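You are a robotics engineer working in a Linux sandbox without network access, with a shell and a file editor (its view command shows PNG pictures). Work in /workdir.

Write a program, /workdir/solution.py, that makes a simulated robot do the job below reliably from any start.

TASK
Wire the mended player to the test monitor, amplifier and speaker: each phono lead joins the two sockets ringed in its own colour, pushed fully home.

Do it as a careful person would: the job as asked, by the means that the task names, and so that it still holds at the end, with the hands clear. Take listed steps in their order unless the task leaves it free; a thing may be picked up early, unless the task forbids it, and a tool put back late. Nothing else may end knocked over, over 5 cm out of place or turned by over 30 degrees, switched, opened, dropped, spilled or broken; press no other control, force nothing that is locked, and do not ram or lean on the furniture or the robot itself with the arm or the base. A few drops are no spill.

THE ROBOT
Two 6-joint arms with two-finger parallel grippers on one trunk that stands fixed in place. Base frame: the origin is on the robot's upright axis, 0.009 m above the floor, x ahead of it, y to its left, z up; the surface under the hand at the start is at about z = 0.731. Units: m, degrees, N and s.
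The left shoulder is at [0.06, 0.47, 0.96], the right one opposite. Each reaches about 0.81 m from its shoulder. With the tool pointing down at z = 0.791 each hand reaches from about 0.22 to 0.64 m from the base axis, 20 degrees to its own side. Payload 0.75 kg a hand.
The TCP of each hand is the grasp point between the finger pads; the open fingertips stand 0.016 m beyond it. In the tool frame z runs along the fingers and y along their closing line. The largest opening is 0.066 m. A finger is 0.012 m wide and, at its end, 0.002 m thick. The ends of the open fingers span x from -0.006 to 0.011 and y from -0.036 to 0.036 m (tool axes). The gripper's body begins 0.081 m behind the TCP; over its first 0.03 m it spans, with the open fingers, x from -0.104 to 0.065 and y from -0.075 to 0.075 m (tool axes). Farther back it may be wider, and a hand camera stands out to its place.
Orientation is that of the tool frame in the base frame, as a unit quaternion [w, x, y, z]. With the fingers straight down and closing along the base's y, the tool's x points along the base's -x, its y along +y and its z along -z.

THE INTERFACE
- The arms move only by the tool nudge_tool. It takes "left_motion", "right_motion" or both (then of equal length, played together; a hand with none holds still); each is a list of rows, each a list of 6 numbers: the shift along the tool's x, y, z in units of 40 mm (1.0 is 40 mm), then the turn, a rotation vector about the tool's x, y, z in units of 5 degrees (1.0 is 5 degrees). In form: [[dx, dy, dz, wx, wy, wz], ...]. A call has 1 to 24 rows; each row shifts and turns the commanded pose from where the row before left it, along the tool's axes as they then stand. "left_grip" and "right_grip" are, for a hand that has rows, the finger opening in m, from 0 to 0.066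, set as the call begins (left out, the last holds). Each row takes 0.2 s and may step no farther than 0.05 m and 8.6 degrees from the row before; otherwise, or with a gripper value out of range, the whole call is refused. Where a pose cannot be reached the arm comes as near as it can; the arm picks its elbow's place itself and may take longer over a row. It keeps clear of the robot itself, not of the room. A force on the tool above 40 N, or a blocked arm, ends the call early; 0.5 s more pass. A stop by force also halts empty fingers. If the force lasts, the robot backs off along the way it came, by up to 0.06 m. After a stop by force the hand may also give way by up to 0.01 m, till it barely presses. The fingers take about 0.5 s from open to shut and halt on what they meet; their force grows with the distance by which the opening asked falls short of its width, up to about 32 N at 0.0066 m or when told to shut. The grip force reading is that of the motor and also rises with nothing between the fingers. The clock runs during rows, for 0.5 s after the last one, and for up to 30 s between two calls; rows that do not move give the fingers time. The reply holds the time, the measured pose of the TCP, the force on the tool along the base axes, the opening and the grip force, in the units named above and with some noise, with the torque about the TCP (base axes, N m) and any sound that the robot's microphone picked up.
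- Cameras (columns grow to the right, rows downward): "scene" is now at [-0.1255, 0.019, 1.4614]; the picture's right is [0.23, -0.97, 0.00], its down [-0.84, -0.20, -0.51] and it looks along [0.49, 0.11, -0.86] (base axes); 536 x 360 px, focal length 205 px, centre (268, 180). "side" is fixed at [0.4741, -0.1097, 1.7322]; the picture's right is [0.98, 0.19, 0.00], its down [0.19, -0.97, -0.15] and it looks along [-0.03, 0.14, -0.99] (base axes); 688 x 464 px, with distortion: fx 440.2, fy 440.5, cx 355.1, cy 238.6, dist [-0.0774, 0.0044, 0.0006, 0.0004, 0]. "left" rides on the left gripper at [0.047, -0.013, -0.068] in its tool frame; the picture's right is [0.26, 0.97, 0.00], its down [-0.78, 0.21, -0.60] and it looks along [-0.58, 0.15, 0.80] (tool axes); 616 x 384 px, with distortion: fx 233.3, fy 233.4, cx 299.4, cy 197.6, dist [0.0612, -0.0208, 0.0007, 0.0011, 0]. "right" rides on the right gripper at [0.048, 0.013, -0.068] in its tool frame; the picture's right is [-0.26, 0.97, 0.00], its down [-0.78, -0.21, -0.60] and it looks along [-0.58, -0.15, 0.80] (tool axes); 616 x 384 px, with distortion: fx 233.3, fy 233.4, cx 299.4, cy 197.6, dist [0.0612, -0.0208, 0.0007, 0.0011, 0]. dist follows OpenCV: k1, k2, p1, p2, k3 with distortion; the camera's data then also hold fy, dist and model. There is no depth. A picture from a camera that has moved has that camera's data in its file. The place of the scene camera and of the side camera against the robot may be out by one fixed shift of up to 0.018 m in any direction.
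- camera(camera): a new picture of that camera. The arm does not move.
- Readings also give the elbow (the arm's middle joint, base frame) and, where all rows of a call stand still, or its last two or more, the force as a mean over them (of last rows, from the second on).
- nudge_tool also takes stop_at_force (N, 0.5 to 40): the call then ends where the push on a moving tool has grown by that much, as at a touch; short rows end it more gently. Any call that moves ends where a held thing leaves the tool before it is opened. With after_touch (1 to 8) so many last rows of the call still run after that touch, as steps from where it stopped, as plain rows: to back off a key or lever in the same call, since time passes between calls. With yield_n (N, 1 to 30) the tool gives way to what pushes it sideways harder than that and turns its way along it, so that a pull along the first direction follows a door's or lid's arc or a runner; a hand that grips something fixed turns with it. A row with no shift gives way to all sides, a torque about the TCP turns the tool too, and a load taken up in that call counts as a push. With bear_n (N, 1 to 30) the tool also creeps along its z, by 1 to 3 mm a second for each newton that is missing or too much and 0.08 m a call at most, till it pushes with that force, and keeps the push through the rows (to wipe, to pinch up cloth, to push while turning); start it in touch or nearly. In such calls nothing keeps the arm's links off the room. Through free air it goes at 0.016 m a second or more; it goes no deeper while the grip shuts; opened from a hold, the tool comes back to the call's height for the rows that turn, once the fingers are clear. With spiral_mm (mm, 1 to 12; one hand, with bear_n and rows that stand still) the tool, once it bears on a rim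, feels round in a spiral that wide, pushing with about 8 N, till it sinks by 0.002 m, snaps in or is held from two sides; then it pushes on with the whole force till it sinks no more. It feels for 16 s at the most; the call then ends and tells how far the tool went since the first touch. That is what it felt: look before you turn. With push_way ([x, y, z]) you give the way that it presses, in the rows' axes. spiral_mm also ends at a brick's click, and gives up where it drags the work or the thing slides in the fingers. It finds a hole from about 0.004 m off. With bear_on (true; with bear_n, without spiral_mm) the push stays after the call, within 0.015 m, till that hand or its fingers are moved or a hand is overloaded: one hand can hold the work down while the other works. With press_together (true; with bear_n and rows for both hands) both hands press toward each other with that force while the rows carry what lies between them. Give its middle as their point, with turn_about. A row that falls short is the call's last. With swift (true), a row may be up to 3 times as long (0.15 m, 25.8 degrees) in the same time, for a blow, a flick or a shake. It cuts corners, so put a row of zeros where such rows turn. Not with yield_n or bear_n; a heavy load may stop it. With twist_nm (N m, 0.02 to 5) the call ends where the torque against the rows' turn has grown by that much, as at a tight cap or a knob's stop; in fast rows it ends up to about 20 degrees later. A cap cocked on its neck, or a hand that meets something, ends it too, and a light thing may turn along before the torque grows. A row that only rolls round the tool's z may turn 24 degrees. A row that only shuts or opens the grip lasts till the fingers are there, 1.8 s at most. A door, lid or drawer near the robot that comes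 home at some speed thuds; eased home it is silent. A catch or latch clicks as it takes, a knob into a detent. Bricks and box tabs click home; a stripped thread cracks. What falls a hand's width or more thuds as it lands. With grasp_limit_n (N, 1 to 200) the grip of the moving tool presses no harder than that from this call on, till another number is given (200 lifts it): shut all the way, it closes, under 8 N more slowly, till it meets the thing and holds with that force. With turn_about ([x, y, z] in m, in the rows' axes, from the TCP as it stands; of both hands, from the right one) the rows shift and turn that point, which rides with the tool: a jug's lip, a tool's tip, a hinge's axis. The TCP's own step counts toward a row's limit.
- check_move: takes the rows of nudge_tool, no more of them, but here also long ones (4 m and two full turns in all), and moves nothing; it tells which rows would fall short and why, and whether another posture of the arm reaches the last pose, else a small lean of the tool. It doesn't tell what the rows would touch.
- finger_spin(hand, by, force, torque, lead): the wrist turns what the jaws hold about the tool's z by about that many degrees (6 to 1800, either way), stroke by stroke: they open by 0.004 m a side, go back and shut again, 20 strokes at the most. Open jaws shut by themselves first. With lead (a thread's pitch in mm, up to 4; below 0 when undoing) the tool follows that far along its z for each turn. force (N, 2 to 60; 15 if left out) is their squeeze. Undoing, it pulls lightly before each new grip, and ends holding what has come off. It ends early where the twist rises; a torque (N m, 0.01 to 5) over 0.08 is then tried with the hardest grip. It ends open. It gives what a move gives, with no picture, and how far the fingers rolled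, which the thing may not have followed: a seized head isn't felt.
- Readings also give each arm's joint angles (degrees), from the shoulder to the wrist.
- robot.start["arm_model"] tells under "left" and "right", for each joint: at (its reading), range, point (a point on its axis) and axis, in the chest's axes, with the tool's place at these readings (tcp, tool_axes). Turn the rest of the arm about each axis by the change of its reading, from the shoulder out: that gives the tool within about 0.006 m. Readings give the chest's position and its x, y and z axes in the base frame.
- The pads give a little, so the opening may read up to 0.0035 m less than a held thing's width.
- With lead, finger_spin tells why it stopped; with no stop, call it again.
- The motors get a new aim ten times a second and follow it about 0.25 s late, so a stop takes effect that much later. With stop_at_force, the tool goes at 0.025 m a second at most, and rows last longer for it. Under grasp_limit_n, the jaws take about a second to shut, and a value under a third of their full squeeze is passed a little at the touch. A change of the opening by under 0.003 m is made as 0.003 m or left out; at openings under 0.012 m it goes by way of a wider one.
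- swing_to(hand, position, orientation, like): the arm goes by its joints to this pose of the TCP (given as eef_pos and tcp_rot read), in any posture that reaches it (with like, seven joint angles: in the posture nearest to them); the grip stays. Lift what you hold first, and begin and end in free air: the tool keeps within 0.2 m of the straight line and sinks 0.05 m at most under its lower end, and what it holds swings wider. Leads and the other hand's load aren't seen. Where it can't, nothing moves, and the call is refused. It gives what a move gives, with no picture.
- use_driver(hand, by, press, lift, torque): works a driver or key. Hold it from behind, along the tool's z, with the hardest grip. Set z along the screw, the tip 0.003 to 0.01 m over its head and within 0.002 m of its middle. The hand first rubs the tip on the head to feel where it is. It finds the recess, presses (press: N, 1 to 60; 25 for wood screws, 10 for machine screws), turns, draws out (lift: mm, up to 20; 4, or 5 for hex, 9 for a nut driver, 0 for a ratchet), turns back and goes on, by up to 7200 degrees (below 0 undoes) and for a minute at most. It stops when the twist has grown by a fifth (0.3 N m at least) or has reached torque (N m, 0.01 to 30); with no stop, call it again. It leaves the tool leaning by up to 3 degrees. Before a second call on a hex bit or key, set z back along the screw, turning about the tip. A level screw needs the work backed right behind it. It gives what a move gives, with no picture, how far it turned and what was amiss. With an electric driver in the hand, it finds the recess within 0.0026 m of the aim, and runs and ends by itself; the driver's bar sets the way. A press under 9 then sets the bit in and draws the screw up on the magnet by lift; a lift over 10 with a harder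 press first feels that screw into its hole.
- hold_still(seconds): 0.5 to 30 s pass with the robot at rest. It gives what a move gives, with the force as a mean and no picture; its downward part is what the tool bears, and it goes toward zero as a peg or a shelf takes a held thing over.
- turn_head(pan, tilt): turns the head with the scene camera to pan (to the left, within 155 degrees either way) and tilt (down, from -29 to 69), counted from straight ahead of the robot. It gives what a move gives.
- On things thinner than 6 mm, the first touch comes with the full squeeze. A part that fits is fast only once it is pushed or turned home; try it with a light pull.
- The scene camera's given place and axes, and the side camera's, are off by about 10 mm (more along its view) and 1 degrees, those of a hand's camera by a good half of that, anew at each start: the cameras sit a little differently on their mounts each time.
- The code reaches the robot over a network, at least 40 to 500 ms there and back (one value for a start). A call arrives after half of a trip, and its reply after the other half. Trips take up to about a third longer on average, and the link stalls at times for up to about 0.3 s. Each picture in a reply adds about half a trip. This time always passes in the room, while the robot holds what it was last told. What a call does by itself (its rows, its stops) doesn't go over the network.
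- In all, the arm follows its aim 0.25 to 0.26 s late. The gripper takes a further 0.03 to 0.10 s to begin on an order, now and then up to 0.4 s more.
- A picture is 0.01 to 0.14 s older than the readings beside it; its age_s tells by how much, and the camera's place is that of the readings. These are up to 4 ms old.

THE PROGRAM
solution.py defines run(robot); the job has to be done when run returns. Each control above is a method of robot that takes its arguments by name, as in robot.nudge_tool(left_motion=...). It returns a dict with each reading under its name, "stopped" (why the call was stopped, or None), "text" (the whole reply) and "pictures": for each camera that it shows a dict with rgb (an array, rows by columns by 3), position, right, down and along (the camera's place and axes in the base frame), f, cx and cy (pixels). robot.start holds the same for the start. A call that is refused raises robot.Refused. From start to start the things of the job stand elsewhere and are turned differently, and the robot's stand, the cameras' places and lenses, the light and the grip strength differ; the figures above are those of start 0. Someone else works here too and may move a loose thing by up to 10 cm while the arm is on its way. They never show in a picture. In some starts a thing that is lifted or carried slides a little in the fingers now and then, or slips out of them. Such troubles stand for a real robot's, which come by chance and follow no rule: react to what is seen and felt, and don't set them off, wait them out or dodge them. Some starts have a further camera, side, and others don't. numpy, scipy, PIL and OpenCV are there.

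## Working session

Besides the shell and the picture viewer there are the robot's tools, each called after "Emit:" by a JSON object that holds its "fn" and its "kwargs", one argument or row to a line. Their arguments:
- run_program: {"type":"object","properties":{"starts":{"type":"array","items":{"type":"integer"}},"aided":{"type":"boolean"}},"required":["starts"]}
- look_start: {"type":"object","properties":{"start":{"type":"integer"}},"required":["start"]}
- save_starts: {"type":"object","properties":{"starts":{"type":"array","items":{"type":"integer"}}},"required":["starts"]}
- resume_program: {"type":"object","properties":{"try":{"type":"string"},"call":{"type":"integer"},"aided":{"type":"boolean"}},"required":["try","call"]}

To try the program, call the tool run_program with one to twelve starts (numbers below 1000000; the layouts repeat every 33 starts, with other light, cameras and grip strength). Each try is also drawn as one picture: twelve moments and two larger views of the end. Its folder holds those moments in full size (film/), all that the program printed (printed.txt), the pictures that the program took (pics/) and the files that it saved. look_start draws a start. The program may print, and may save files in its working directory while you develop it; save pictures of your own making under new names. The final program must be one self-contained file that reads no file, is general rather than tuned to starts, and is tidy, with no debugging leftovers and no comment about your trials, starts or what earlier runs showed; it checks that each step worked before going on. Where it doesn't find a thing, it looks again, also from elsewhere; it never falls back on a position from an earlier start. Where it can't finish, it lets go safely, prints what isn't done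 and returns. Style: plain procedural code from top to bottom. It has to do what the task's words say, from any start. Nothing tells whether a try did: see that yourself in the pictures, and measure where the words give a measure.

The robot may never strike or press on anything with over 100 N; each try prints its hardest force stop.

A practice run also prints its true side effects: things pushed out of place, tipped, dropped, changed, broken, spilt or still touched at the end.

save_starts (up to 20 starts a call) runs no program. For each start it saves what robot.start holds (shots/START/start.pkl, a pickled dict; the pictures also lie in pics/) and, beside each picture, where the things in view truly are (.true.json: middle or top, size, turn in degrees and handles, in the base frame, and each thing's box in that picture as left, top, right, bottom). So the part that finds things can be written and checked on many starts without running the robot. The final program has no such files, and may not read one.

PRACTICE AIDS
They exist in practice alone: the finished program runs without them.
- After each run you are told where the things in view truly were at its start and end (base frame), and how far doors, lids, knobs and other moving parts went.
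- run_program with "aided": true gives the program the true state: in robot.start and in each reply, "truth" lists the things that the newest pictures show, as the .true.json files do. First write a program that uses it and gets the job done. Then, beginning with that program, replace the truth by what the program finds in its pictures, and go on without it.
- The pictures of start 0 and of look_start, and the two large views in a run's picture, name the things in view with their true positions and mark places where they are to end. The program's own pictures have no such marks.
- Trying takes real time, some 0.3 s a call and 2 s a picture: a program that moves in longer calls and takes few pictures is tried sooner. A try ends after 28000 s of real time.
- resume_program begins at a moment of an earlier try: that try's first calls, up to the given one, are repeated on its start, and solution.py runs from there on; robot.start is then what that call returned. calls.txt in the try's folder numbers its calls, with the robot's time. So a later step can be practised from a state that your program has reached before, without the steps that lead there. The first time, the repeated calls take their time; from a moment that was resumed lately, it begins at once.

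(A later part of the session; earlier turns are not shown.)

View /workdir/tmp/scene0.png

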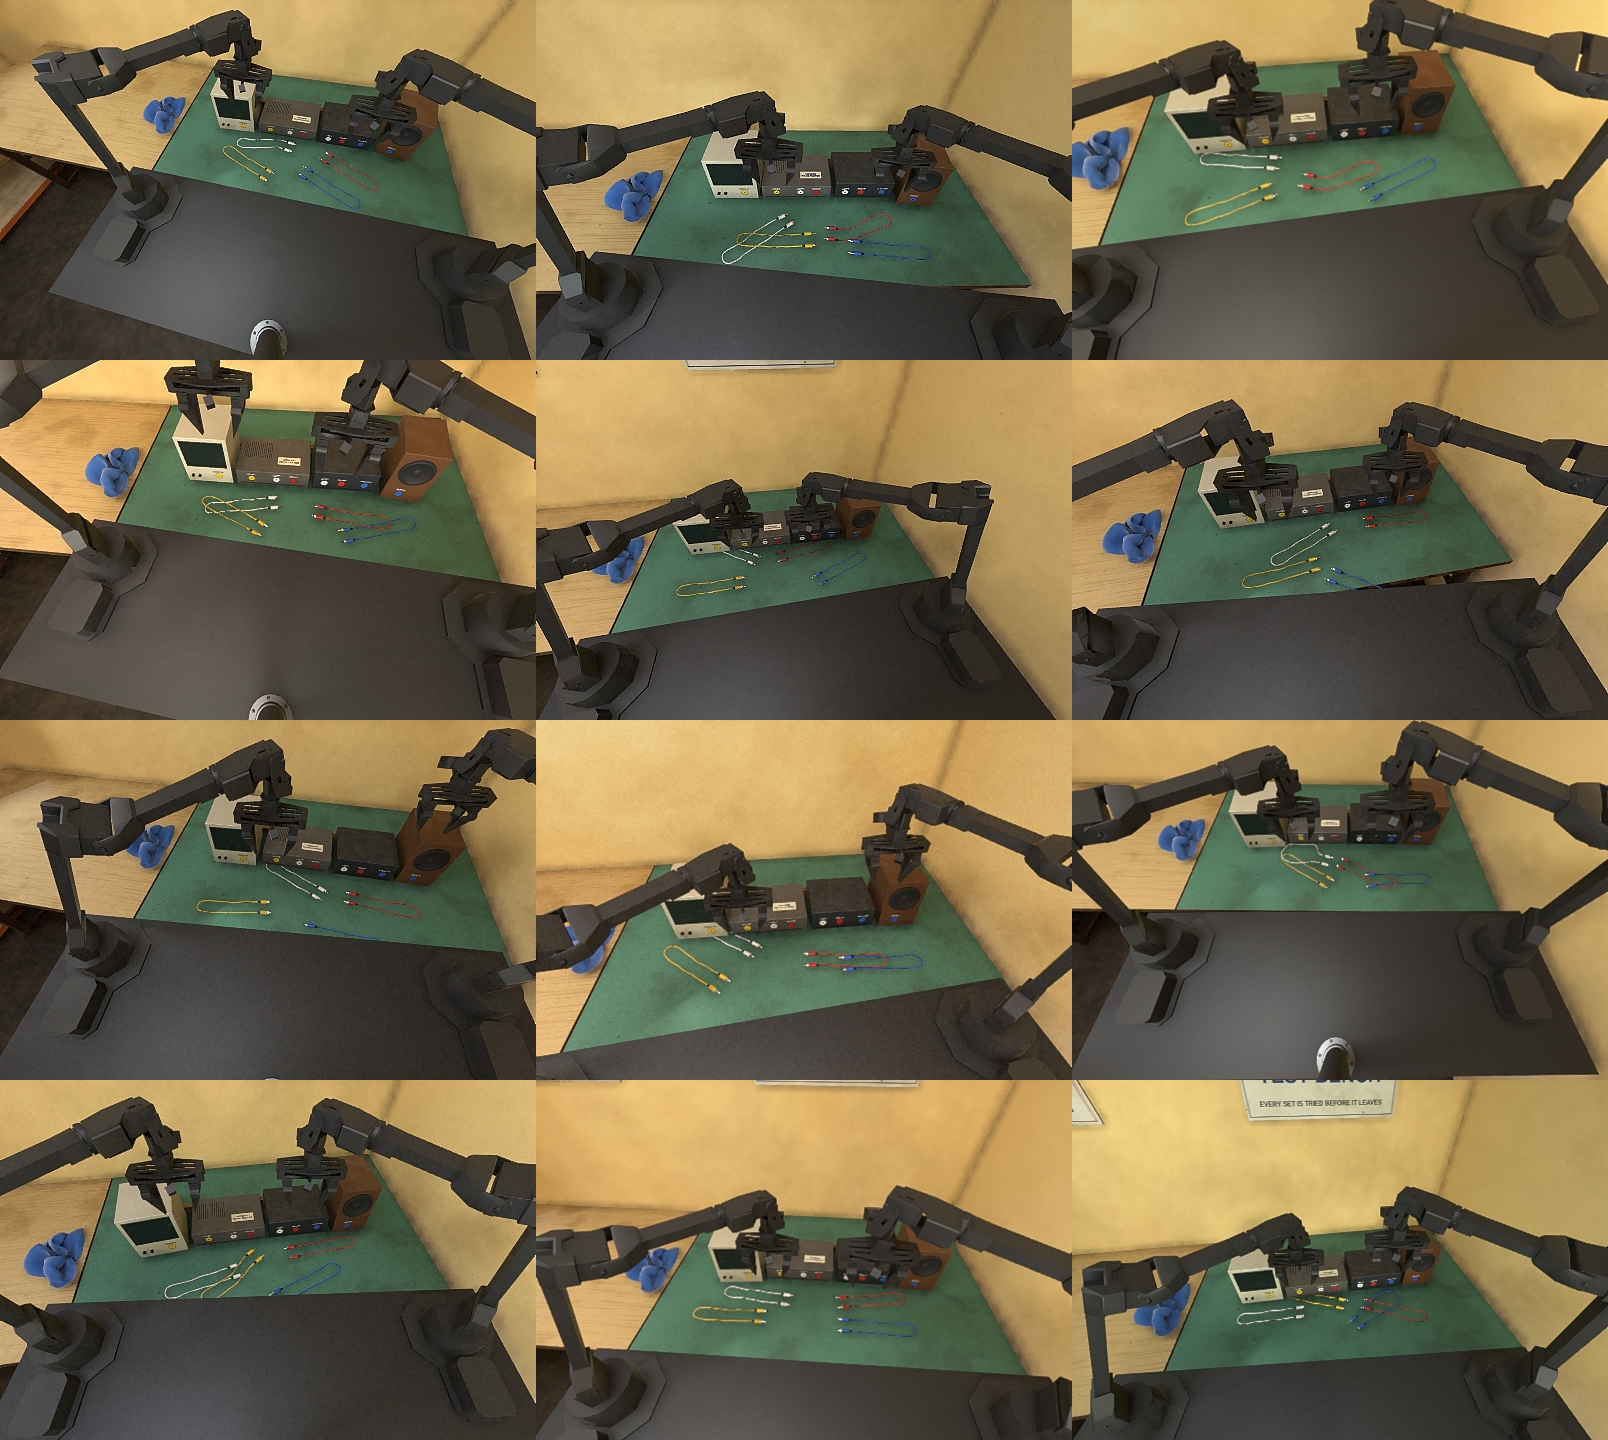

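View /workdir/tmp/side0.png

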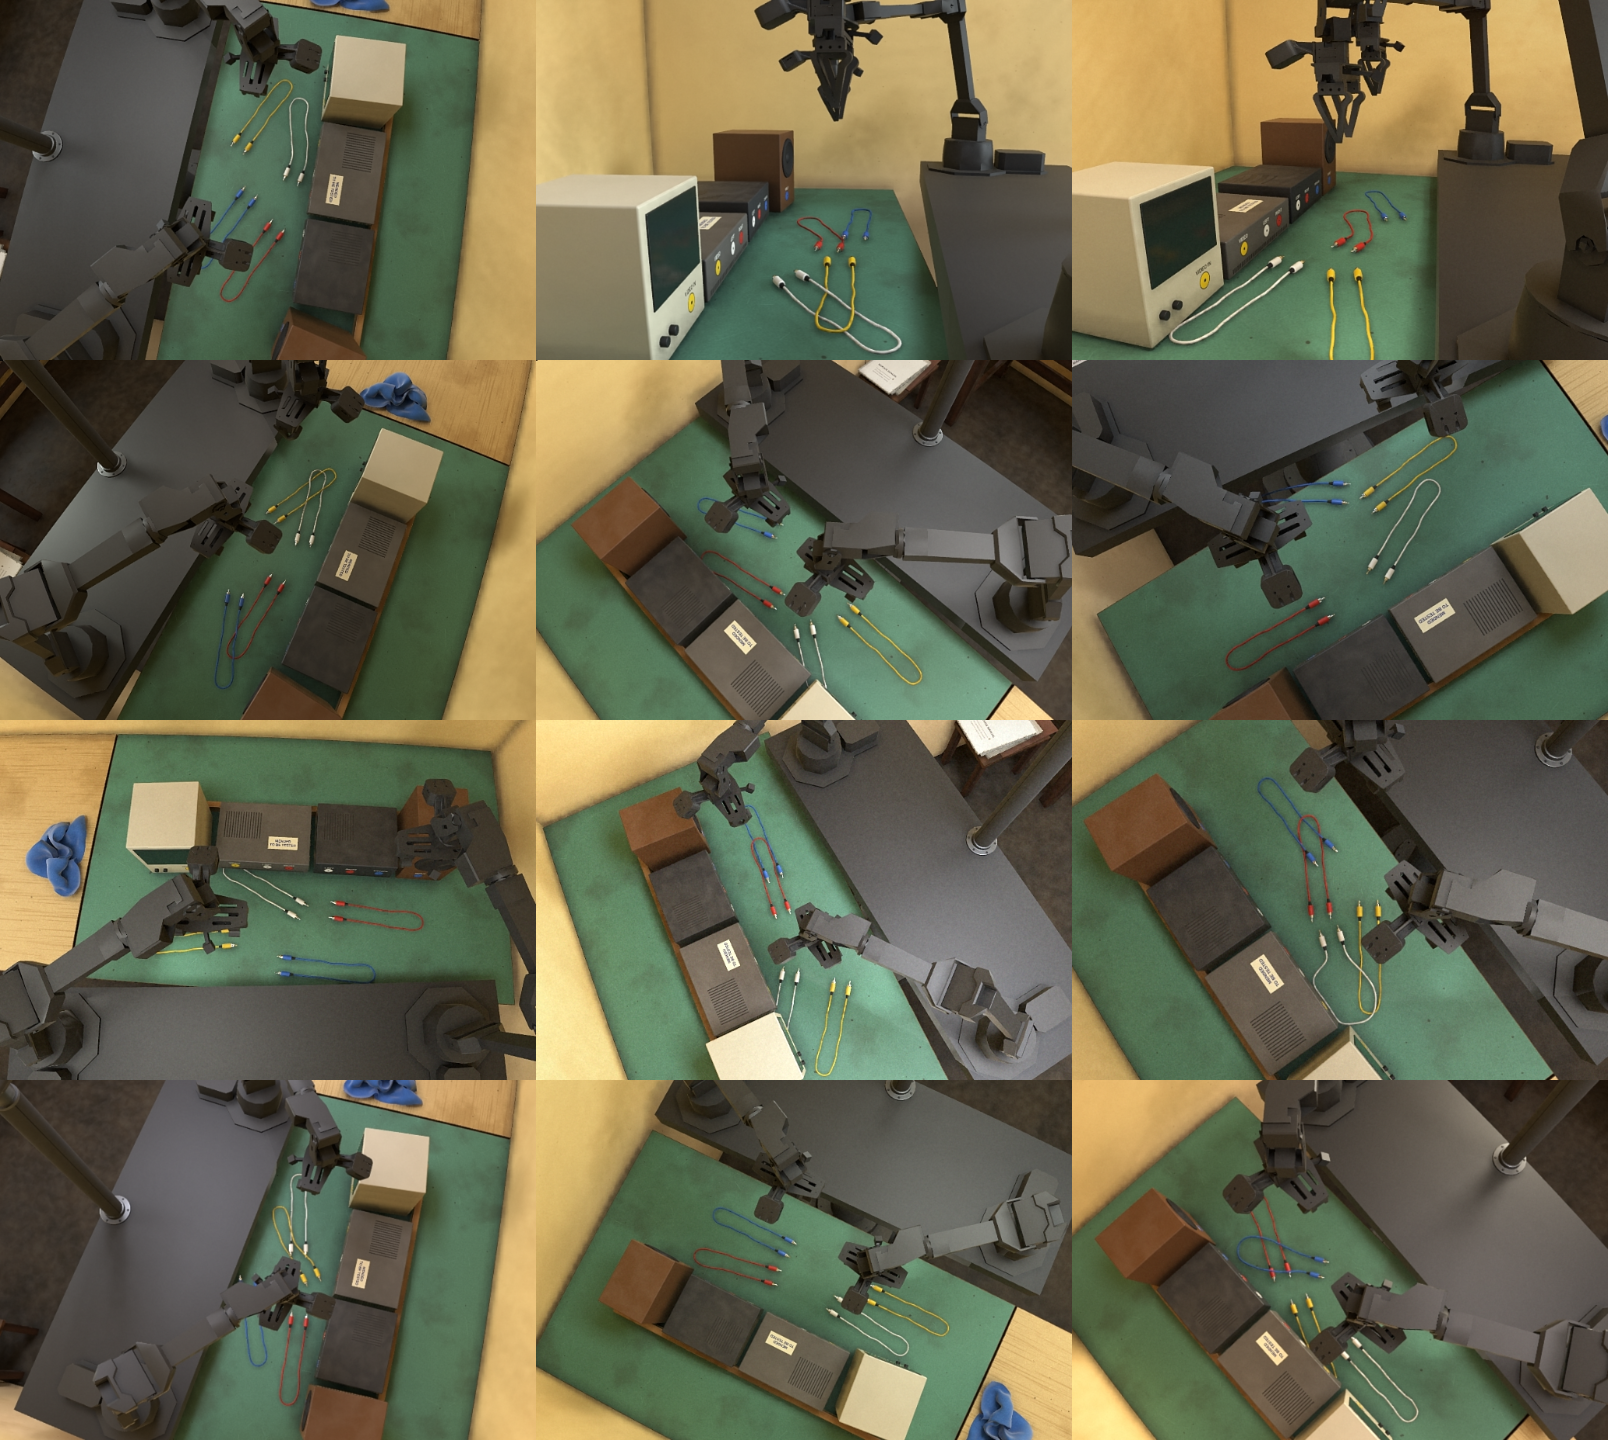

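View /workdir/tmp/side1.png

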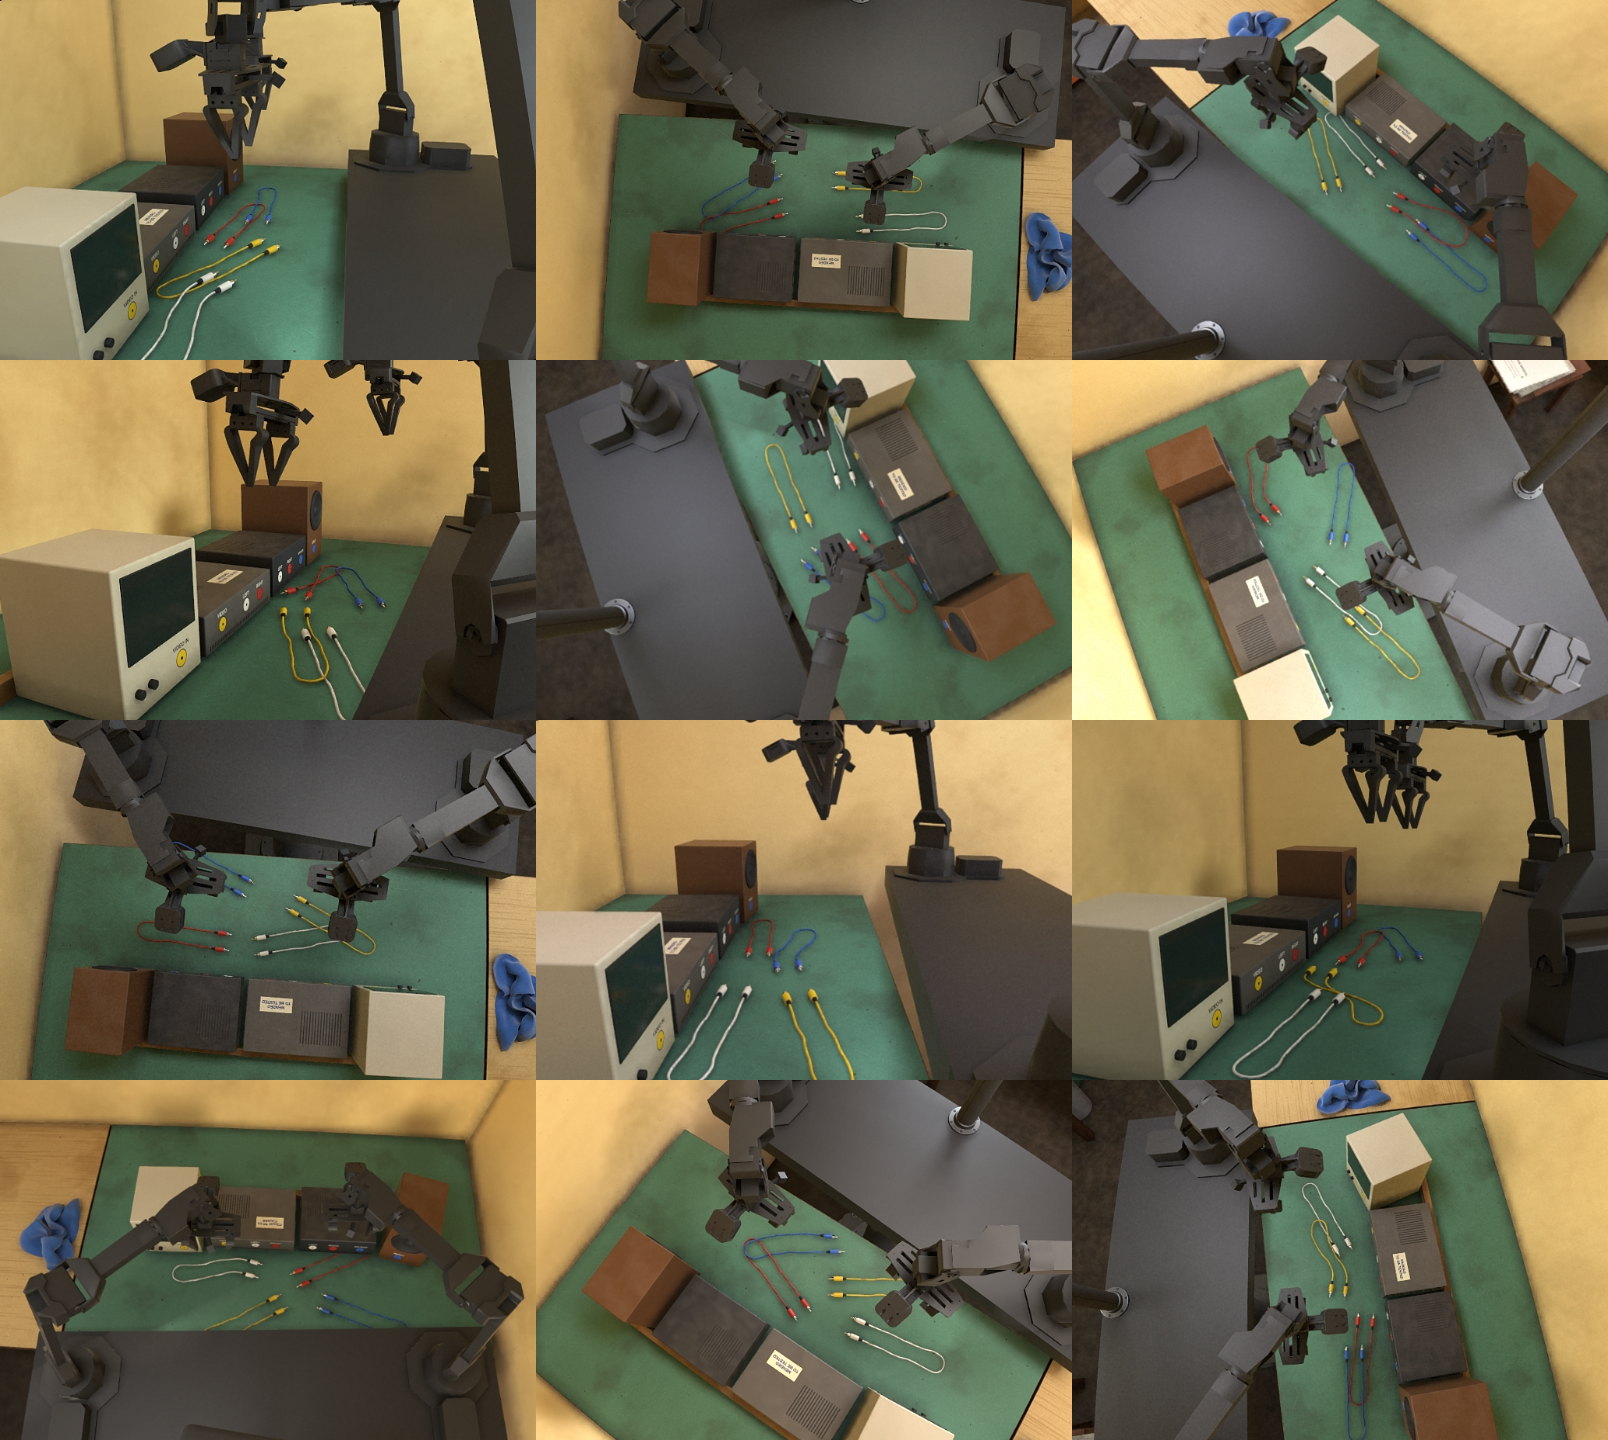

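```bash
cd /workdir; mkdir -p dev; cat > dev/lib0.py <<'E'
import numpy as np, cv2, pickle, time
from scipy.spatial.transform import Rotation as Rot
np.set_printoptions(precision=4, suppress=True, linewidth=160)
def pose(r, h):
    q = r[h + "_tcp_rot"]
    return np.array(r[h + "_eef_pos"], float), Rot.from_quat([q[1], q[2], q[3], q[0]]).as_matrix()
def tool(yaw, lean):
    a = np.radians(lean)
    R = np.array([[-np.cos(a), 0, np.sin(a)], [0, 1, 0], [-np.sin(a), 0, -np.cos(a)]])
    return Rot.from_euler("z", yaw, degrees=True).as_matrix() @ R
def rows_to(p0, R0, p1, R1, step=0.03, turn=7.0):
    w = Rot.from_matrix(R0.T @ R1).as_rotvec()
    n = int(max(1, np.ceil(np.linalg.norm(p1 - p0) / step), np.ceil(np.degrees(np.linalg.norm(w)) / turn)))
    out = []
    for i in range(n):
        R = R0 @ Rot.from_rotvec(w * i / n).as_matrix()
        out.append([float(v) for v in np.r_[R.T @ (p1 - p0) / n / 0.04, np.degrees(w) / n / 5]])
    return out
E
cat > dev/e1.py <<'E'
def run(robot):
    r = robot.start
    log = []
    cmd = {h: pose(r, h) for h in ("left", "right")}
    def show(r, h, tag):
        p, R = pose(r, h)
        print(tag, 't', r['t'], 'err mm', (p - cmd[h][0]) * 1000, 'rot', np.degrees(Rot.from_matrix(R @ cmd[h][1].T).as_rotvec()), 'F', r[h + '_force'], r[h+'_joint angles'], r['stopped'], list(r['pictures']), time.time())
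    def go(h, p, R, grip=None):
        rows = rows_to(*cmd[h], np.array(p), R)
        for i in range(0, len(rows), 24):
            kw = {h + "_motion": rows[i:i + 24]}
            if grip is not None: kw[h + "_grip"] = grip
            r = robot.nudge_tool(**kw)
        cmd[h] = (np.array(p), R)
        show(r, h, 'go')
        return r
    def pic(c):
        r = robot.camera(camera=c); log.append(r); print('pic', time.time()); return r
    r = go('left', [0.40, 0.10, 0.90], tool(0, 0))
    print(r['text'])
    for i in range(3):
        r = robot.nudge_tool(left_motion=[[0] * 6]); show(r, 'left', 'zero')
    r = pic('left'); print(r['text']); print(r.keys())
    go('left', [0.40, 0.10, 0.85], tool(0, 35)); pic('left')
    go('left', [0.47, 0.10, 0.78], tool(0, 35)); pic('left')
    go('left', [0.47, 0.10, 0.78], tool(0, 35), 0.012); pic('left')
    go('left', [0.47, 0.10, 0.78], tool(0, 35), 0.0); pic('left')
    for k in range(1, 7):
        go('left', [0.47, 0.10 - 0.001 * k, 0.78], tool(0, 35))
    for k in range(5, -7, -1):
        go('left', [0.47, 0.10 - 0.001 * k, 0.78], tool(0, 35))
    for k in range(1, 9):
        go('left', [0.47, 0.106, 0.78 + 0.001 * k], tool(0, 35))
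    for k in range(7, -4, -1):
        go('left', [0.47, 0.106, 0.78 + 0.001 * k], tool(0, 35))
    go('left', [0.49, 0.05, 0.775], tool(0, 35), 0.04); pic('left')
    go('left', [0.38, 0.12, 0.85], tool(0, 35))
    go('left', [0.33, 0.12, 0.82], tool(-118, 35)); pic('left')
    go('left', [0.33, 0.12, 0.775], tool(-118, 35)); pic('left'); pic('side'); pic('scene')
    go('right', [0.36, -0.03, 0.80], tool(30, 30)); pic('right')
    r = robot.check_move(left_motion=[[0,0,-10,0,0,0]]); print(r)
    pickle.dump(log, open('log.pkl', 'wb'))
E
cat dev/lib0.py dev/e1.py > solution.py
```

```text
(no output)
```

Emit:
{"fn": "run_program", "kwargs": {
  "starts": [0],
  "aided": true
}}

```text
start 0: the program ran to its end; ended at 54 s after 62 calls; force stops 0; side effects: none; picture: runs/003_start0/film.png
truly, at the start (base frame, m): yellow phono lead middle [0.365, 0.254, 0.734]; yellow phono plug middle [0.289, 0.137, 0.737], turned -25.0 degrees; yellow phono plug middle [0.329, 0.12, 0.737], turned -28.0 degrees; white phono lead middle [0.468, 0.198, 0.734]; white phono plug middle [0.454, 0.067, 0.737], turned 170.0 degrees; white phono plug middle [0.497, 0.058, 0.737], turned -13.0 degrees; red phono lead middle [0.392, -0.228, 0.734]; red phono plug middle [0.431, -0.095, 0.737], turned -27.0 degrees; red phono plug middle [0.471, -0.113, 0.737], turned 159.0 degrees; blue phono lead middle [0.297, -0.151, 0.734]; blue phono plug middle [0.334, -0.017, 0.737], turned 156.0 degrees; blue phono plug middle [0.374, -0.035, 0.737], turned 156.0 degrees; test monitor middle [0.606, 0.33, 0.828], turned -86.0 degrees; mended player middle [0.62, 0.09, 0.766], turned -90.0 degrees; test amplifier middle [0.622, -0.165, 0.775], turned -90.0 degrees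; test speaker middle [0.606, -0.384, 0.833], turned -102.0 degrees
truly, at the end (base frame, m): yellow phono lead middle [0.365, 0.254, 0.734]; yellow phono plug middle [0.289, 0.137, 0.737], turned -25.0 degrees; yellow phono plug middle [0.329, 0.12, 0.737], turned -28.0 degrees; white phono lead middle [0.468, 0.198, 0.734]; white phono plug middle [0.454, 0.067, 0.737], turned 170.0 degrees; white phono plug middle [0.497, 0.058, 0.737], turned -13.0 degrees; red phono lead middle [0.392, -0.228, 0.734]; red phono plug middle [0.431, -0.095, 0.737], turned -27.0 degrees; red phono plug middle [0.471, -0.113, 0.737], turned 159.0 degrees; blue phono lead middle [0.297, -0.151, 0.734]; blue phono plug middle [0.334, -0.017, 0.737], turned 156.0 degrees; blue phono plug middle [0.374, -0.035, 0.737], turned 156.0 degrees; mended player middle [0.62, 0.09, 0.766], turned -90.0 degrees; test amplifier middle [0.622, -0.165, 0.775], turned -90.0 degrees; test monitor middle [0.606, 0.33, 0.828], turned -86.0 degrees; test speaker middle [0.606, -0.384, 0.833], turned -102.0 degrees
ad', 'centre': [0.365, 0.254, 0.734], 'corners': [[0.298, 0.159, 0.737], [0.339, 0.142, 0.737], [0.421, 0.335, 0.733], [0.392, 0.349, 0.733]], 'top_z': 0.737}, {'name': 'yellow phono plug', 'centre': [0.289, 0.137, 0.737], 'size': [0.012, 0.012, 0.05], 'yaw': -25.0, 'tilt': 90, 'foot_top_z': [0.731, 0.744]}, {'name': 'yellow phono plug', 'centre': [0.329, 0.12, 0.737], 'size': [0.012, 0.012, 0.05], 'yaw': -28.0, 'tilt': 90, 'foot_top_z': [0.731, 0.744]}, {'name': 'white phono lead', 'centre': [0.468, 0.198, 0.734], 'corners': [[0.434, 0.291, 0.733], [0.459, 0.09, 0.737], [0.502, 0.082, 0.737], [0.469, 0.297, 0.733]], 'top_z': 0.737}, {'name': 'white phono plug', 'centre': [0.454, 0.067, 0.737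], 'size': [0.012, 0.012, 0.05], 'yaw': 170.0, 'tilt': 90, 'foot_top_z': [0.731, 0.744]}, {'name': 'white phono plug', 'centre': [0.497, 0.058, 0.737], 'size': [0.012, 0.012, 0.05], 'yaw': -13.0, 'tilt': 90, 'foot_top_z': [0.731, 0.744]}, {'name': 'red phono lead', 'centre': [0.392, -0.228, 0.734], 'corners': [[0.339, -0.311, 0.733], [0.367, -0.321, 0.733], [0.46, -0.135, 0.737], [0.421, -0.116, 0.737]], 'top_z': 0.737}, {'name': 'red phono plug', 'centre': [0.431, -0.095, 0.737], 'size': [0.012, 0.012, 0.05], 'yaw': -27.0, 'tilt': 90, 'foot_top_z': [0.731, 0.744]}, {'name': 'red phono plug', 'centre': [0.471, -0.113, 0.737], 'size': [0.012, 0.012, 0.05], 'yaw': 159.0, 'tilt': 90, 'foot_top_z': [0.731, 0.744]}, {'name': 'blue phono lead', 'centre': [0.297, -0.151, 0.734], 'corners': [[0.242, -0.235, 0.733], [0.273, -0.246, 0.733], [0.364, -0.057, 0.737], [0.324, -0.038, 0.737]], 'top_z': 0.737}, {'name': 'blue phono plug', 'centre': [0.334, -0.017, 0.737], 'size': [0.012, 0.012, 0.05], 'yaw': 156.0, 'tilt': 90, 'foot_top_z': [0.731, 0.744]}, {'name': 'blue phono plug', 'centre': [0.374, -0.035, 0.737], 'size': [0.012, 0.012, 0.05], 'yaw': 156.0, 'tilt': 90, 'foot_top_z': [0.731, 0.744]}, {'name': 'mended player', 'centre': [0.62, 0.09, 0.766], 'size': [0.26, 0.18, 0.069], 'yaw': -90.0, 'tilt': 0, 'foot_top_z': [0.731, 0.8]}, {'name': 'test amplifier', 'centre': [0.622, -0.165, 0.775], 'size': [0.22, 0.18, 0.087], 'yaw': -90.0, 'tilt': 0, 'foot_top_z': [0.731, 0.818]}, {'name': 'test monitor', 'centre': [0.606, 0.33, 0.828], 'size': [0.17, 0.188, 0.193], 'yaw': -86.0, 'tilt': 0, 'foot_top_z': [0.731, 0.924]}, {'name': 'test speaker', 'centre': [0.606, -0.384, 0.833], 'size': [0.13, 0.183, 0.203], 'yaw': -102.0, 'tilt': 0, 'foot_top_z': [0.731, 0.934]}], 'pictures': {}}
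```

```bash
cd /workdir; ls runs/003_start0 runs/003_start0/pics | head -60; cut -c1-230 runs/003_start0/printed.txt | grep -v "^right_\|^chest\|^head" | head -100
```

```text
runs/003_start0:
calls.txt
film
film.png
log.pkl
pics
printed.txt
solution.py

runs/003_start0/pics:
000_left.json
000_left.png
000_right.json
000_right.png
000_scene.json
000_scene.png
000_side.json
000_side.png
005_left.json
005_left.png
008_left.json
008_left.png
010_left.json
010_left.png
012_left.json
012_left.png
014_left.json
014_left.png
060_left.json
060_left.png
064_left.json
064_left.png
066_left.json
066_left.png
067_side.json
067_side.png
068_scene.json
068_scene.png
070_right.json
070_right.png
go t 2.0 err mm [-0.5  4.   3. ] rot [ 0.4584  0.3438 -0.1146] F [-5.8, 7.2, 0.2] [47.2, 32.6, 0.0, 72.5, 0.0, 75.6, 47.0] None [] 1799012718.1018813
t: 2.0
left_eef_pos: [0.3995, 0.104, 0.903]
left_tcp_rot: [-0.003, 0.001, 1.0, 0.004]
left_force: [-5.8, 7.2, 0.2]
left_wrist_torque: [0.05, 0.04, -0.07]
left_gripper_width: 0.0661
left_grip_force: 0.0
left_joint angles: [47.2, 32.6, 0.0, 72.5, 0.0, 75.6, 47.0]
left_elbow: [0.2039, 0.3151, 1.1809]
left joints allow a turn about the tool's z of: [220.0, -120.0]
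zero t 2.9 err mm [0.2 3.4 2.8] rot [ 0.3438  0.3438 -0.1146] F [-5.0, 7.1, -1.5] [47.2, 32.7, 0.0, 72.3, 0.0, 75.6, 47.0] None [] 1799012718.5416956
zero t 3.7 err mm [0.2 3.4 2.8] rot [ 0.3438  0.3438 -0.1146] F [-5.3, 6.6, -0.2] [47.2, 32.7, 0.0, 72.3, 0.0, 75.6, 47.0] None [] 1799012719.0098913
zero t 4.5 err mm [0.2 3.4 2.8] rot [ 0.3438  0.3438 -0.1146] F [-6.2, 6.7, -0.4] [47.2, 32.7, 0.0, 72.3, 0.0, 75.6, 47.0] None [] 1799012719.5122976
pic 1799012720.2272036
taken
dict_keys(['stopped', 'text', 'taken', 'truth', 'pictures'])
go t 6.4 err mm [ 3.1 -0.5 -0.7] rot [0.1152 0.1962 0.3969] F [2.4, -4.1, 0.4] [58.3, 28.8, 0.0, 98.2, -45.5, 43.1, 90.1] None [] 1799012721.2457824
pic 1799012722.070687
go t 8.0 err mm [-3.   1.1 -0.7] rot [0.0404 0.0869 0.253 ] F [-5.1, 3.6, 2.1] [51.6, 42.4, 0.0, 88.9, -49.5, 36.3, 89.6] None [] 1799012722.9354713
pic 1799012723.4578404
go t 9.4 err mm [-2.1 -0.2 -0.6] rot [0.1842 0.1962 0.1782] F [-3.9, 5.1, 1.1] [51.6, 42.7, 0.0, 88.4, -49.1, 36.5, 89.0] None [] 1799012724.168058
pic 1799012724.674117
go t 10.7 err mm [-1.4  0.1 -0.2] rot [ 0.3622 -0.0224 -0.0059] F [-2.2, 3.3, 2.7] [51.6, 42.7, 0.0, 88.4, -49.4, 36.6, 89.0] None [] 1799012725.2961402
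pic 1799012725.8171096
go t 11.7 err mm [-1.4  0.  -0.3] rot [ 0.1437 -0.0224 -0.0748] F [-2.4, 3.3, 1.0] [51.6, 42.7, 0.0, 88.2, -49.3, 36.4, 89.0] None [] 1799012726.3238277
go t 12.6 err mm [-1.3  0.2 -0.2] rot [0.     0.0869 0.    ] F [-4.8, 4.9, 1.5] [51.6, 42.7, 0.0, 88.1, -49.0, 36.4, 88.8] None [] 1799012726.8421788
go t 13.4 err mm [-0.3  0.2  1.2] rot [-0.1437 -0.0224  0.0748] F [-4.6, 5.2, 1.6] [51.6, 42.8, 0.0, 87.7, -48.8, 36.6, 88.6] None [] 1799012727.311221
go t 14.3 err mm [0.3 0.5 1.4] rot [-0.0344 -0.0224  0.1092] F [-4.9, 5.0, 1.7] [51.6, 42.9, 0.0, 87.4, -48.6, 36.8, 88.4] None [] 1799012727.7704306
go t 15.1 err mm [0.6 1.3 1.5] rot [-0.0689  0.0869  0.2186] F [-4.8, 6.1, 1.9] [51.6, 43.0, 0.0, 87.2, -48.5, 36.9, 88.4] None [] 1799012728.2514825
go t 15.9 err mm [1.2 1.9 1.2] rot [-0.0285  0.0869  0.4716] F [-4.4, 5.8, 2.3] [51.6, 43.1, 0.0, 87.0, -48.4, 37.0, 88.3] None [] 1799012728.7696917
go t 16.8 err mm [1.2 0.8 1.2] rot [-0.0285  0.0869  0.4716] F [-2.1, 2.8, 0.8] [51.6, 43.1, 0.0, 87.0, -48.4, 37.0, 88.3] None [] 1799012729.2424872
go t 17.6 err mm [ 1.2 -0.6  1.2] rot [-0.1378  0.0869  0.4371] F [-0.2, 1.1, 0.4] [51.6, 43.1, 0.0, 87.0, -48.4, 36.9, 88.3] None [] 1799012729.80402
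go t 18.5 err mm [ 1.3 -1.5  1.3] rot [-0.1378  0.0869  0.4371] F [0.8, -1.5, 0.3] [51.6, 43.1, 0.0, 87.0, -48.4, 36.9, 88.3] None [] 1799012730.3277888
go t 19.3 err mm [ 1.  -2.2  0.8] rot [-0.1782  0.0869  0.1841] F [2.1, -3.5, -0.4] [51.6, 43.1, 0.0, 87.1, -48.5, 36.8, 88.3] None [] 1799012730.8239298
go t 20.2 err mm [ 0.1 -2.7 -0.3] rot [-0.0345  0.1962  0.1093] F [2.6, -4.3, -1.0] [51.6, 43.1, 0.0, 87.3, -48.5, 36.7, 88.3] None [] 1799012731.322912
go t 21.0 err mm [-0.8 -2.8 -1.4] rot [ 0.1438  0.1962 -0.0748] F [2.4, -3.9, -1.4] [51.6, 43.1, 0.0, 87.6, -48.7, 36.5, 88.3] None [] 1799012731.818821
go t 21.9 err mm [-0.5 -2.4 -2.4] rot [ 0.2128  0.3056 -0.2936] F [2.6, -5.0, -0.8] [51.5, 43.1, 0.0, 87.9, -48.9, 36.4, 88.3] None [] 1799012732.3069563
go t 22.7 err mm [-1.3 -1.4 -4.3] rot [ 0.4656  0.4492 -0.3337] F [3.6, -5.2, -1.9] [51.4, 43.1, 0.0, 88.3, -49.1, 36.1, 88.3] None [] 1799012732.8702977
go t 23.6 err mm [-1.8 -0.7 -6.2] rot [ 0.6094  0.4492 -0.4086] F [3.3, -4.5, -1.7] [51.3, 43.1, 0.0, 88.7, -49.4, 35.9, 88.6] None [] 1799012733.3619
go t 24.4 err mm [-2.3 -0.8 -7.3] rot [ 0.7186  0.4492 -0.3741] F [4.1, -4.5, -3.7] [51.3, 43.1, 0.0, 88.9, -49.6, 35.7, 88.8] None [] 1799012733.8395603
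go t 25.2 err mm [-2.3 -1.8 -7.3] rot [ 0.6094  0.4492 -0.4086] F [4.0, -5.1, -3.9] [51.3, 43.1, 0.0, 88.9, -49.6, 35.7, 88.8] None [] 1799012734.3207533
go t 26.1 err mm [-2.  -1.  -8.3] rot [ 0.7939  0.6681 -0.2305] F [5.0, -6.0, -5.5] [51.1, 43.1, 0.0, 89.1, -49.6, 35.6, 88.8] None [] 1799012734.8302405
go t 26.9 err mm [-1.8 -1.3 -8.6] rot [ 0.6095  0.5586 -0.4087] F [4.4, -5.9, -3.5] [51.1, 43.0, 0.0, 89.1, -49.6, 35.6, 88.8] None [] 1799012735.3077264
go t 27.8 err mm [-2.2 -0.8 -8.1] rot [ 0.5406  0.5586 -0.1901] F [3.8, -4.4, -3.8] [51.1, 42.8, 0.0, 89.3, -49.4, 35.7, 88.8] None [] 1799012735.924171
go t 28.6 err mm [-2.  -0.6 -7.9] rot [ 0.5062  0.5586 -0.0808] F [3.4, -5.7, -5.3] [51.1, 42.6, 0.0, 89.3, -49.3, 35.8, 88.8] None [] 1799012736.4523118
go t 29.4 err mm [-2.  -0.2 -9. ] rot [ 0.5408  0.6681 -0.1901] F [2.5, -4.2, -5.2] [51.1, 42.6, 0.0, 89.3, -49.2, 35.8, 88.5] None [] 1799012736.9450378
go t 30.2 err mm [-1.5 -0.9 -7.9] rot [ 0.506   0.4492 -0.0807] F [4.3, -5.7, -4.9] [51.1, 42.4, 0.0, 89.3, -49.2, 35.9, 88.5] None [] 1799012737.4234657
go t 31.1 err mm [-1.7 -0.7 -9. ] rot [ 0.6155  0.5586 -0.0463] F [2.7, -3.3, -4.1] [51.1, 42.4, 0.0, 89.3, -49.1, 35.9, 88.4] None [] 1799012737.9027486
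go t 31.9 err mm [-1.9 -0.6 -9.2] rot [ 0.5062  0.5586 -0.0808] F [2.6, -4.5, -4.1] [51.1, 42.3, 0.0, 89.3, -49.0, 36.0, 88.4] None [] 1799012738.3809257
go t 32.7 err mm [-1.7 -0.7 -8.6] rot [0.581  0.5586 0.063 ] F [3.1, -5.0, -4.3] [51.1, 42.1, 0.0, 89.3, -48.8, 36.2, 88.1] None [] 1799012738.926128
go t 33.6 err mm [-1.7 -0.7 -7.6] rot [0.581  0.5586 0.063 ] F [2.5, -4.1, -3.6] [51.1, 42.1, 0.0, 89.3, -48.8, 36.2, 88.1] None [] 1799012739.418062
go t 34.4 err mm [-1.6 -0.7 -6.5] rot [ 0.5062  0.5586 -0.0808] F [2.8, -3.2, -2.7] [51.1, 42.1, 0.0, 89.3, -48.9, 36.1, 88.1] None [] 1799012739.8982234
go t 35.2 err mm [-1.4 -1.  -5.4] rot [ 0.5406  0.5586 -0.1901] F [2.7, -3.4, -2.6] [51.1, 42.1, 0.0, 89.3, -49.0, 36.1, 88.1] None [] 1799012740.4025993
go t 36.1 err mm [-1.3 -1.2 -4.5] rot [ 0.4656  0.4492 -0.3337] F [3.1, -4.4, -1.2] [51.1, 42.1, 0.0, 89.3, -49.2, 35.9, 88.2] None [] 1799012740.888767
go t 36.9 err mm [-1.3 -1.1 -3.6] rot [ 0.4656  0.4492 -0.3337] F [4.2, -5.2, -3.0] [51.1, 42.1, 0.0, 89.3, -49.2, 35.9, 88.3] None [] 1799012741.3759758
go t 37.8 err mm [-1.2 -1.1 -2.3] rot [ 0.4315  0.3056 -0.2246] F [0.9, -1.1, -0.5] [51.1, 42.1, 0.0, 89.3, -49.3, 35.9, 88.4] None [] 1799012741.9768848
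go t 38.6 err mm [-1.2 -1.1 -1.3] rot [ 0.4315  0.3056 -0.2246] F [1.6, -0.8, -1.3] [51.1, 42.1, 0.0, 89.3, -49.3, 35.9, 88.4] None [] 1799012742.4803722
go t 39.5 err mm [-0.9 -1.5 -0.1] rot [ 0.2127  0.1962 -0.2935] F [-0.4, 0.5, 0.4] [51.1, 42.1, 0.0, 89.3, -49.5, 35.8, 88.7] None [] 1799012742.996419
go t 40.4 err mm [-0.3 -2.3  1.1] rot [ 0.0689  0.0869 -0.2186] F [0.0, -1.2, 1.4] [51.1, 42.1, 0.0, 89.3, -49.7, 35.6, 88.9] None [] 1799012743.5109866
go t 41.2 err mm [-0.1 -2.6  2.3] rot [-0.0059 -0.0224 -0.3622] F [0.3, -1.7, 1.5] [51.1, 42.1, 0.0, 89.3, -49.8, 35.5, 89.0] None [] 1799012744.0036945
go t 42.0 err mm [ 0.1 -2.7  3.4] rot [-0.1152 -0.0224 -0.3966] F [-2.2, 1.8, 3.2] [51.1, 42.1, 0.0, 89.3, -49.9, 35.4, 89.1] None [] 1799012744.5272796
go t 43.1 err mm [0.7 1.8 0.9] rot [0.0808 0.1962 0.5062] F [-4.3, 6.3, 1.9] [53.0, 51.5, 0.0, 70.9, -41.8, 43.5, 80.9] None [] 1799012745.2846968
pic 1799012745.803613
go t 45.2 err mm [ 3.1  2.4 -5.4] rot [0.6214 0.1962 0.3161] F [3.1, -5.4, -2.5] [59.1, 25.2, 0.0, 105.9, -48.8, 41.1, 94.9] None [] 1799012746.9579623
go t 49.4 err mm [-2.1 -0.9  1.2] rot [-0.0067 -0.0402  0.393 ] F [-4.9, 1.6, 1.2] [37.9, 28.1, 0.0, 106.8, 48.0, 49.4, -113.4] None [] 1799012749.4364536
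pic 1799012750.109594
go t 50.7 err mm [-1.6 -1.   3.7] rot [ 0.1157 -0.0872 -0.2096] F [-2.0, 1.5, 2.0] [37.8, 34.2, 0.0, 106.5, 51.7, 46.0, -119.7] None [] 1799012750.7728322
pic 1799012751.287145
pic 1799012751.930996
pic 1799012752.2840402
go t 53.7 err mm [ 3.6 -1.7  2.7] rot [-0.3557  0.1949 -0.6905] F [-2.0, -6.0, 2.6] [60.9, 34.7, 0.0, 96.1, -34.2, 27.7, 59.1] None [] 1799012753.8592732
pic 1799012754.3792608
{'stopped': None, 'text': 'every row is in reach', 'every row is in reach': '', 'truth': [{'name': 'yellow phono lead', 'centre': [0.365, 0.254, 0.734], 'corners': [[0.298, 0.159, 0.737], [0.339, 0.142, 0.737], [0.421, 0.335, 0.73
```

```bash
cd /workdir; cat > tmp/mont.py <<'E'
import sys,cv2,numpy as np
# usage: mont.py out cols scale [x0,y0,x1,y1|-] files...
out,cols,sc,crop=sys.argv[1],int(sys.argv[2]),float(sys.argv[3]),sys.argv[4]
L=[]
for f in sys.argv[5:]:
    im=cv2.imread(f)
    if crop!='-':
        x0,y0,x1,y1=map(int,crop.split(','));im=im[y0:y1,x0:x1]
    im=cv2.resize(im,None,fx=sc,fy=sc,interpolation=cv2.INTER_CUBIC if sc>=1 else cv2.INTER_AREA)
    if L and im.shape!=L[0].shape: im=cv2.resize(im,L[0].shape[1::-1])
    cv2.putText(im,f.split('/')[-1][:-4],(3,12),0,0.45,(255,255,0),1)
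    L.append(im)
while len(L)%cols:L.append(L[0]*0)
cv2.imwrite(out,np.vstack([np.hstack(L[i:i+cols]) for i in range(0,len(L),cols)]))
E
cd runs/003_start0/pics; python3 /workdir/tmp/mont.py /workdir/tmp/a.png 3 1 - 005_left.png 008_left.png 010_left.png 012_left.png 014_left.png 060_left.png 064_left.png 066_left.png 070_right.png
```

```text
(no output)
```

View /workdir/tmp/a.png

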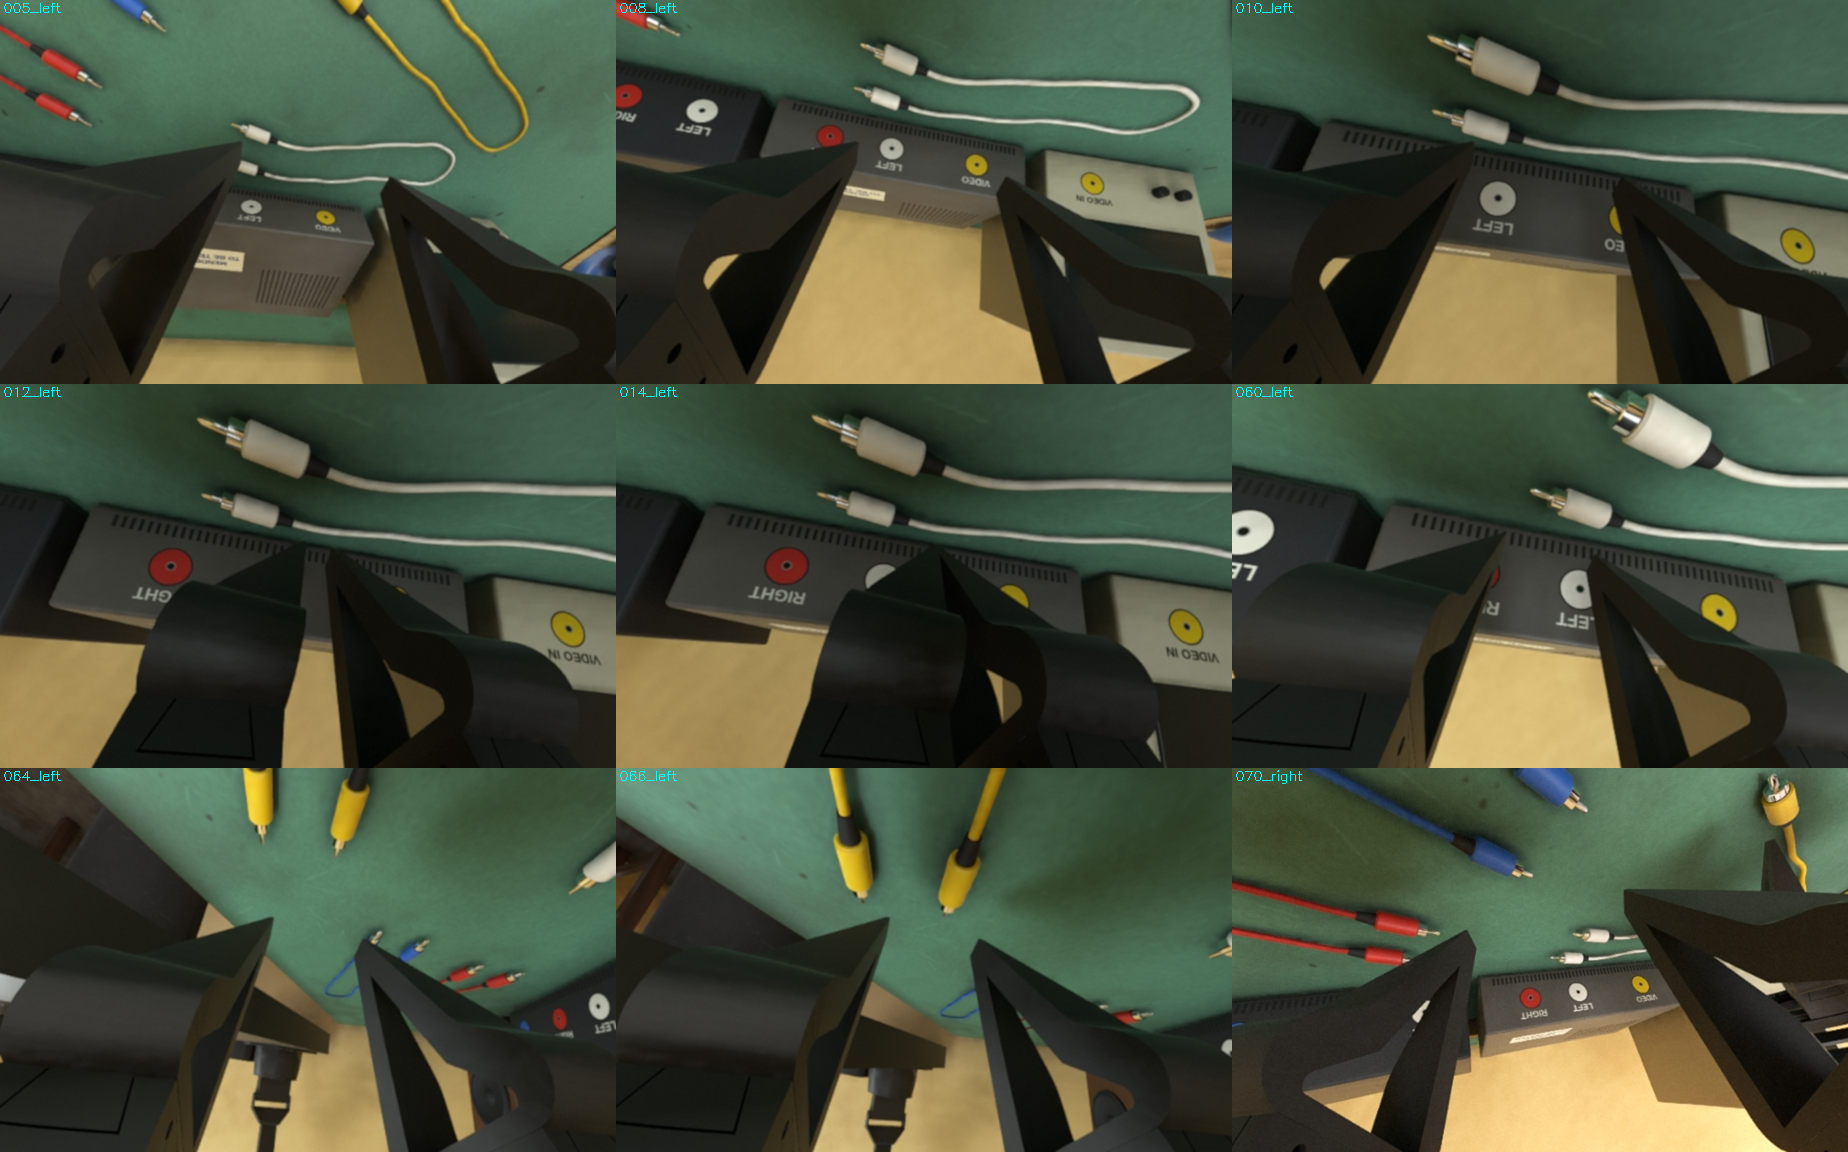

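```bash
cd /workdir/runs/003_start0/pics; python3 /workdir/tmp/mont.py /workdir/tmp/a.png 1 5 120,20,380,230 014_left.png; python3 /workdir/tmp/mont.py /workdir/tmp/b.png 2 1.3 - 067_side.png 068_scene.png; cat 014_left.json; cat ../calls.txt | head -20 | cut -c1-200
```

```text
{"position": [0.392, 0.0864, 0.8079], "right": [-0.2094, 0.9677, -0.1404], "down": [0.2939, 0.1993, 0.9348], "along": [0.9326, 0.1545, -0.3262], "f": 233.3, "cx": 299.4, "cy": 197.6, "fy": 233.4, "dist": [0.0612, -0.0208, 0.0007, 0.0011, 0], "model": "radial", "age_s": 0.02}1 2.0 s nudge_tool
2 2.9 s nudge_tool
3 3.7 s nudge_tool
4 4.5 s nudge_tool
5 4.7 s camera
6 6.4 s nudge_tool
7 6.5 s camera
8 8.0 s nudge_tool
9 8.1 s camera
10 9.4 s nudge_tool
11 9.5 s camera
12 10.7 s nudge_tool
13 10.8 s camera
14 11.7 s nudge_tool
15 12.6 s nudge_tool
16 13.4 s nudge_tool
17 14.3 s nudge_tool
18 15.1 s nudge_tool
19 15.9 s nudge_tool
20 16.8 s nudge_tool
```

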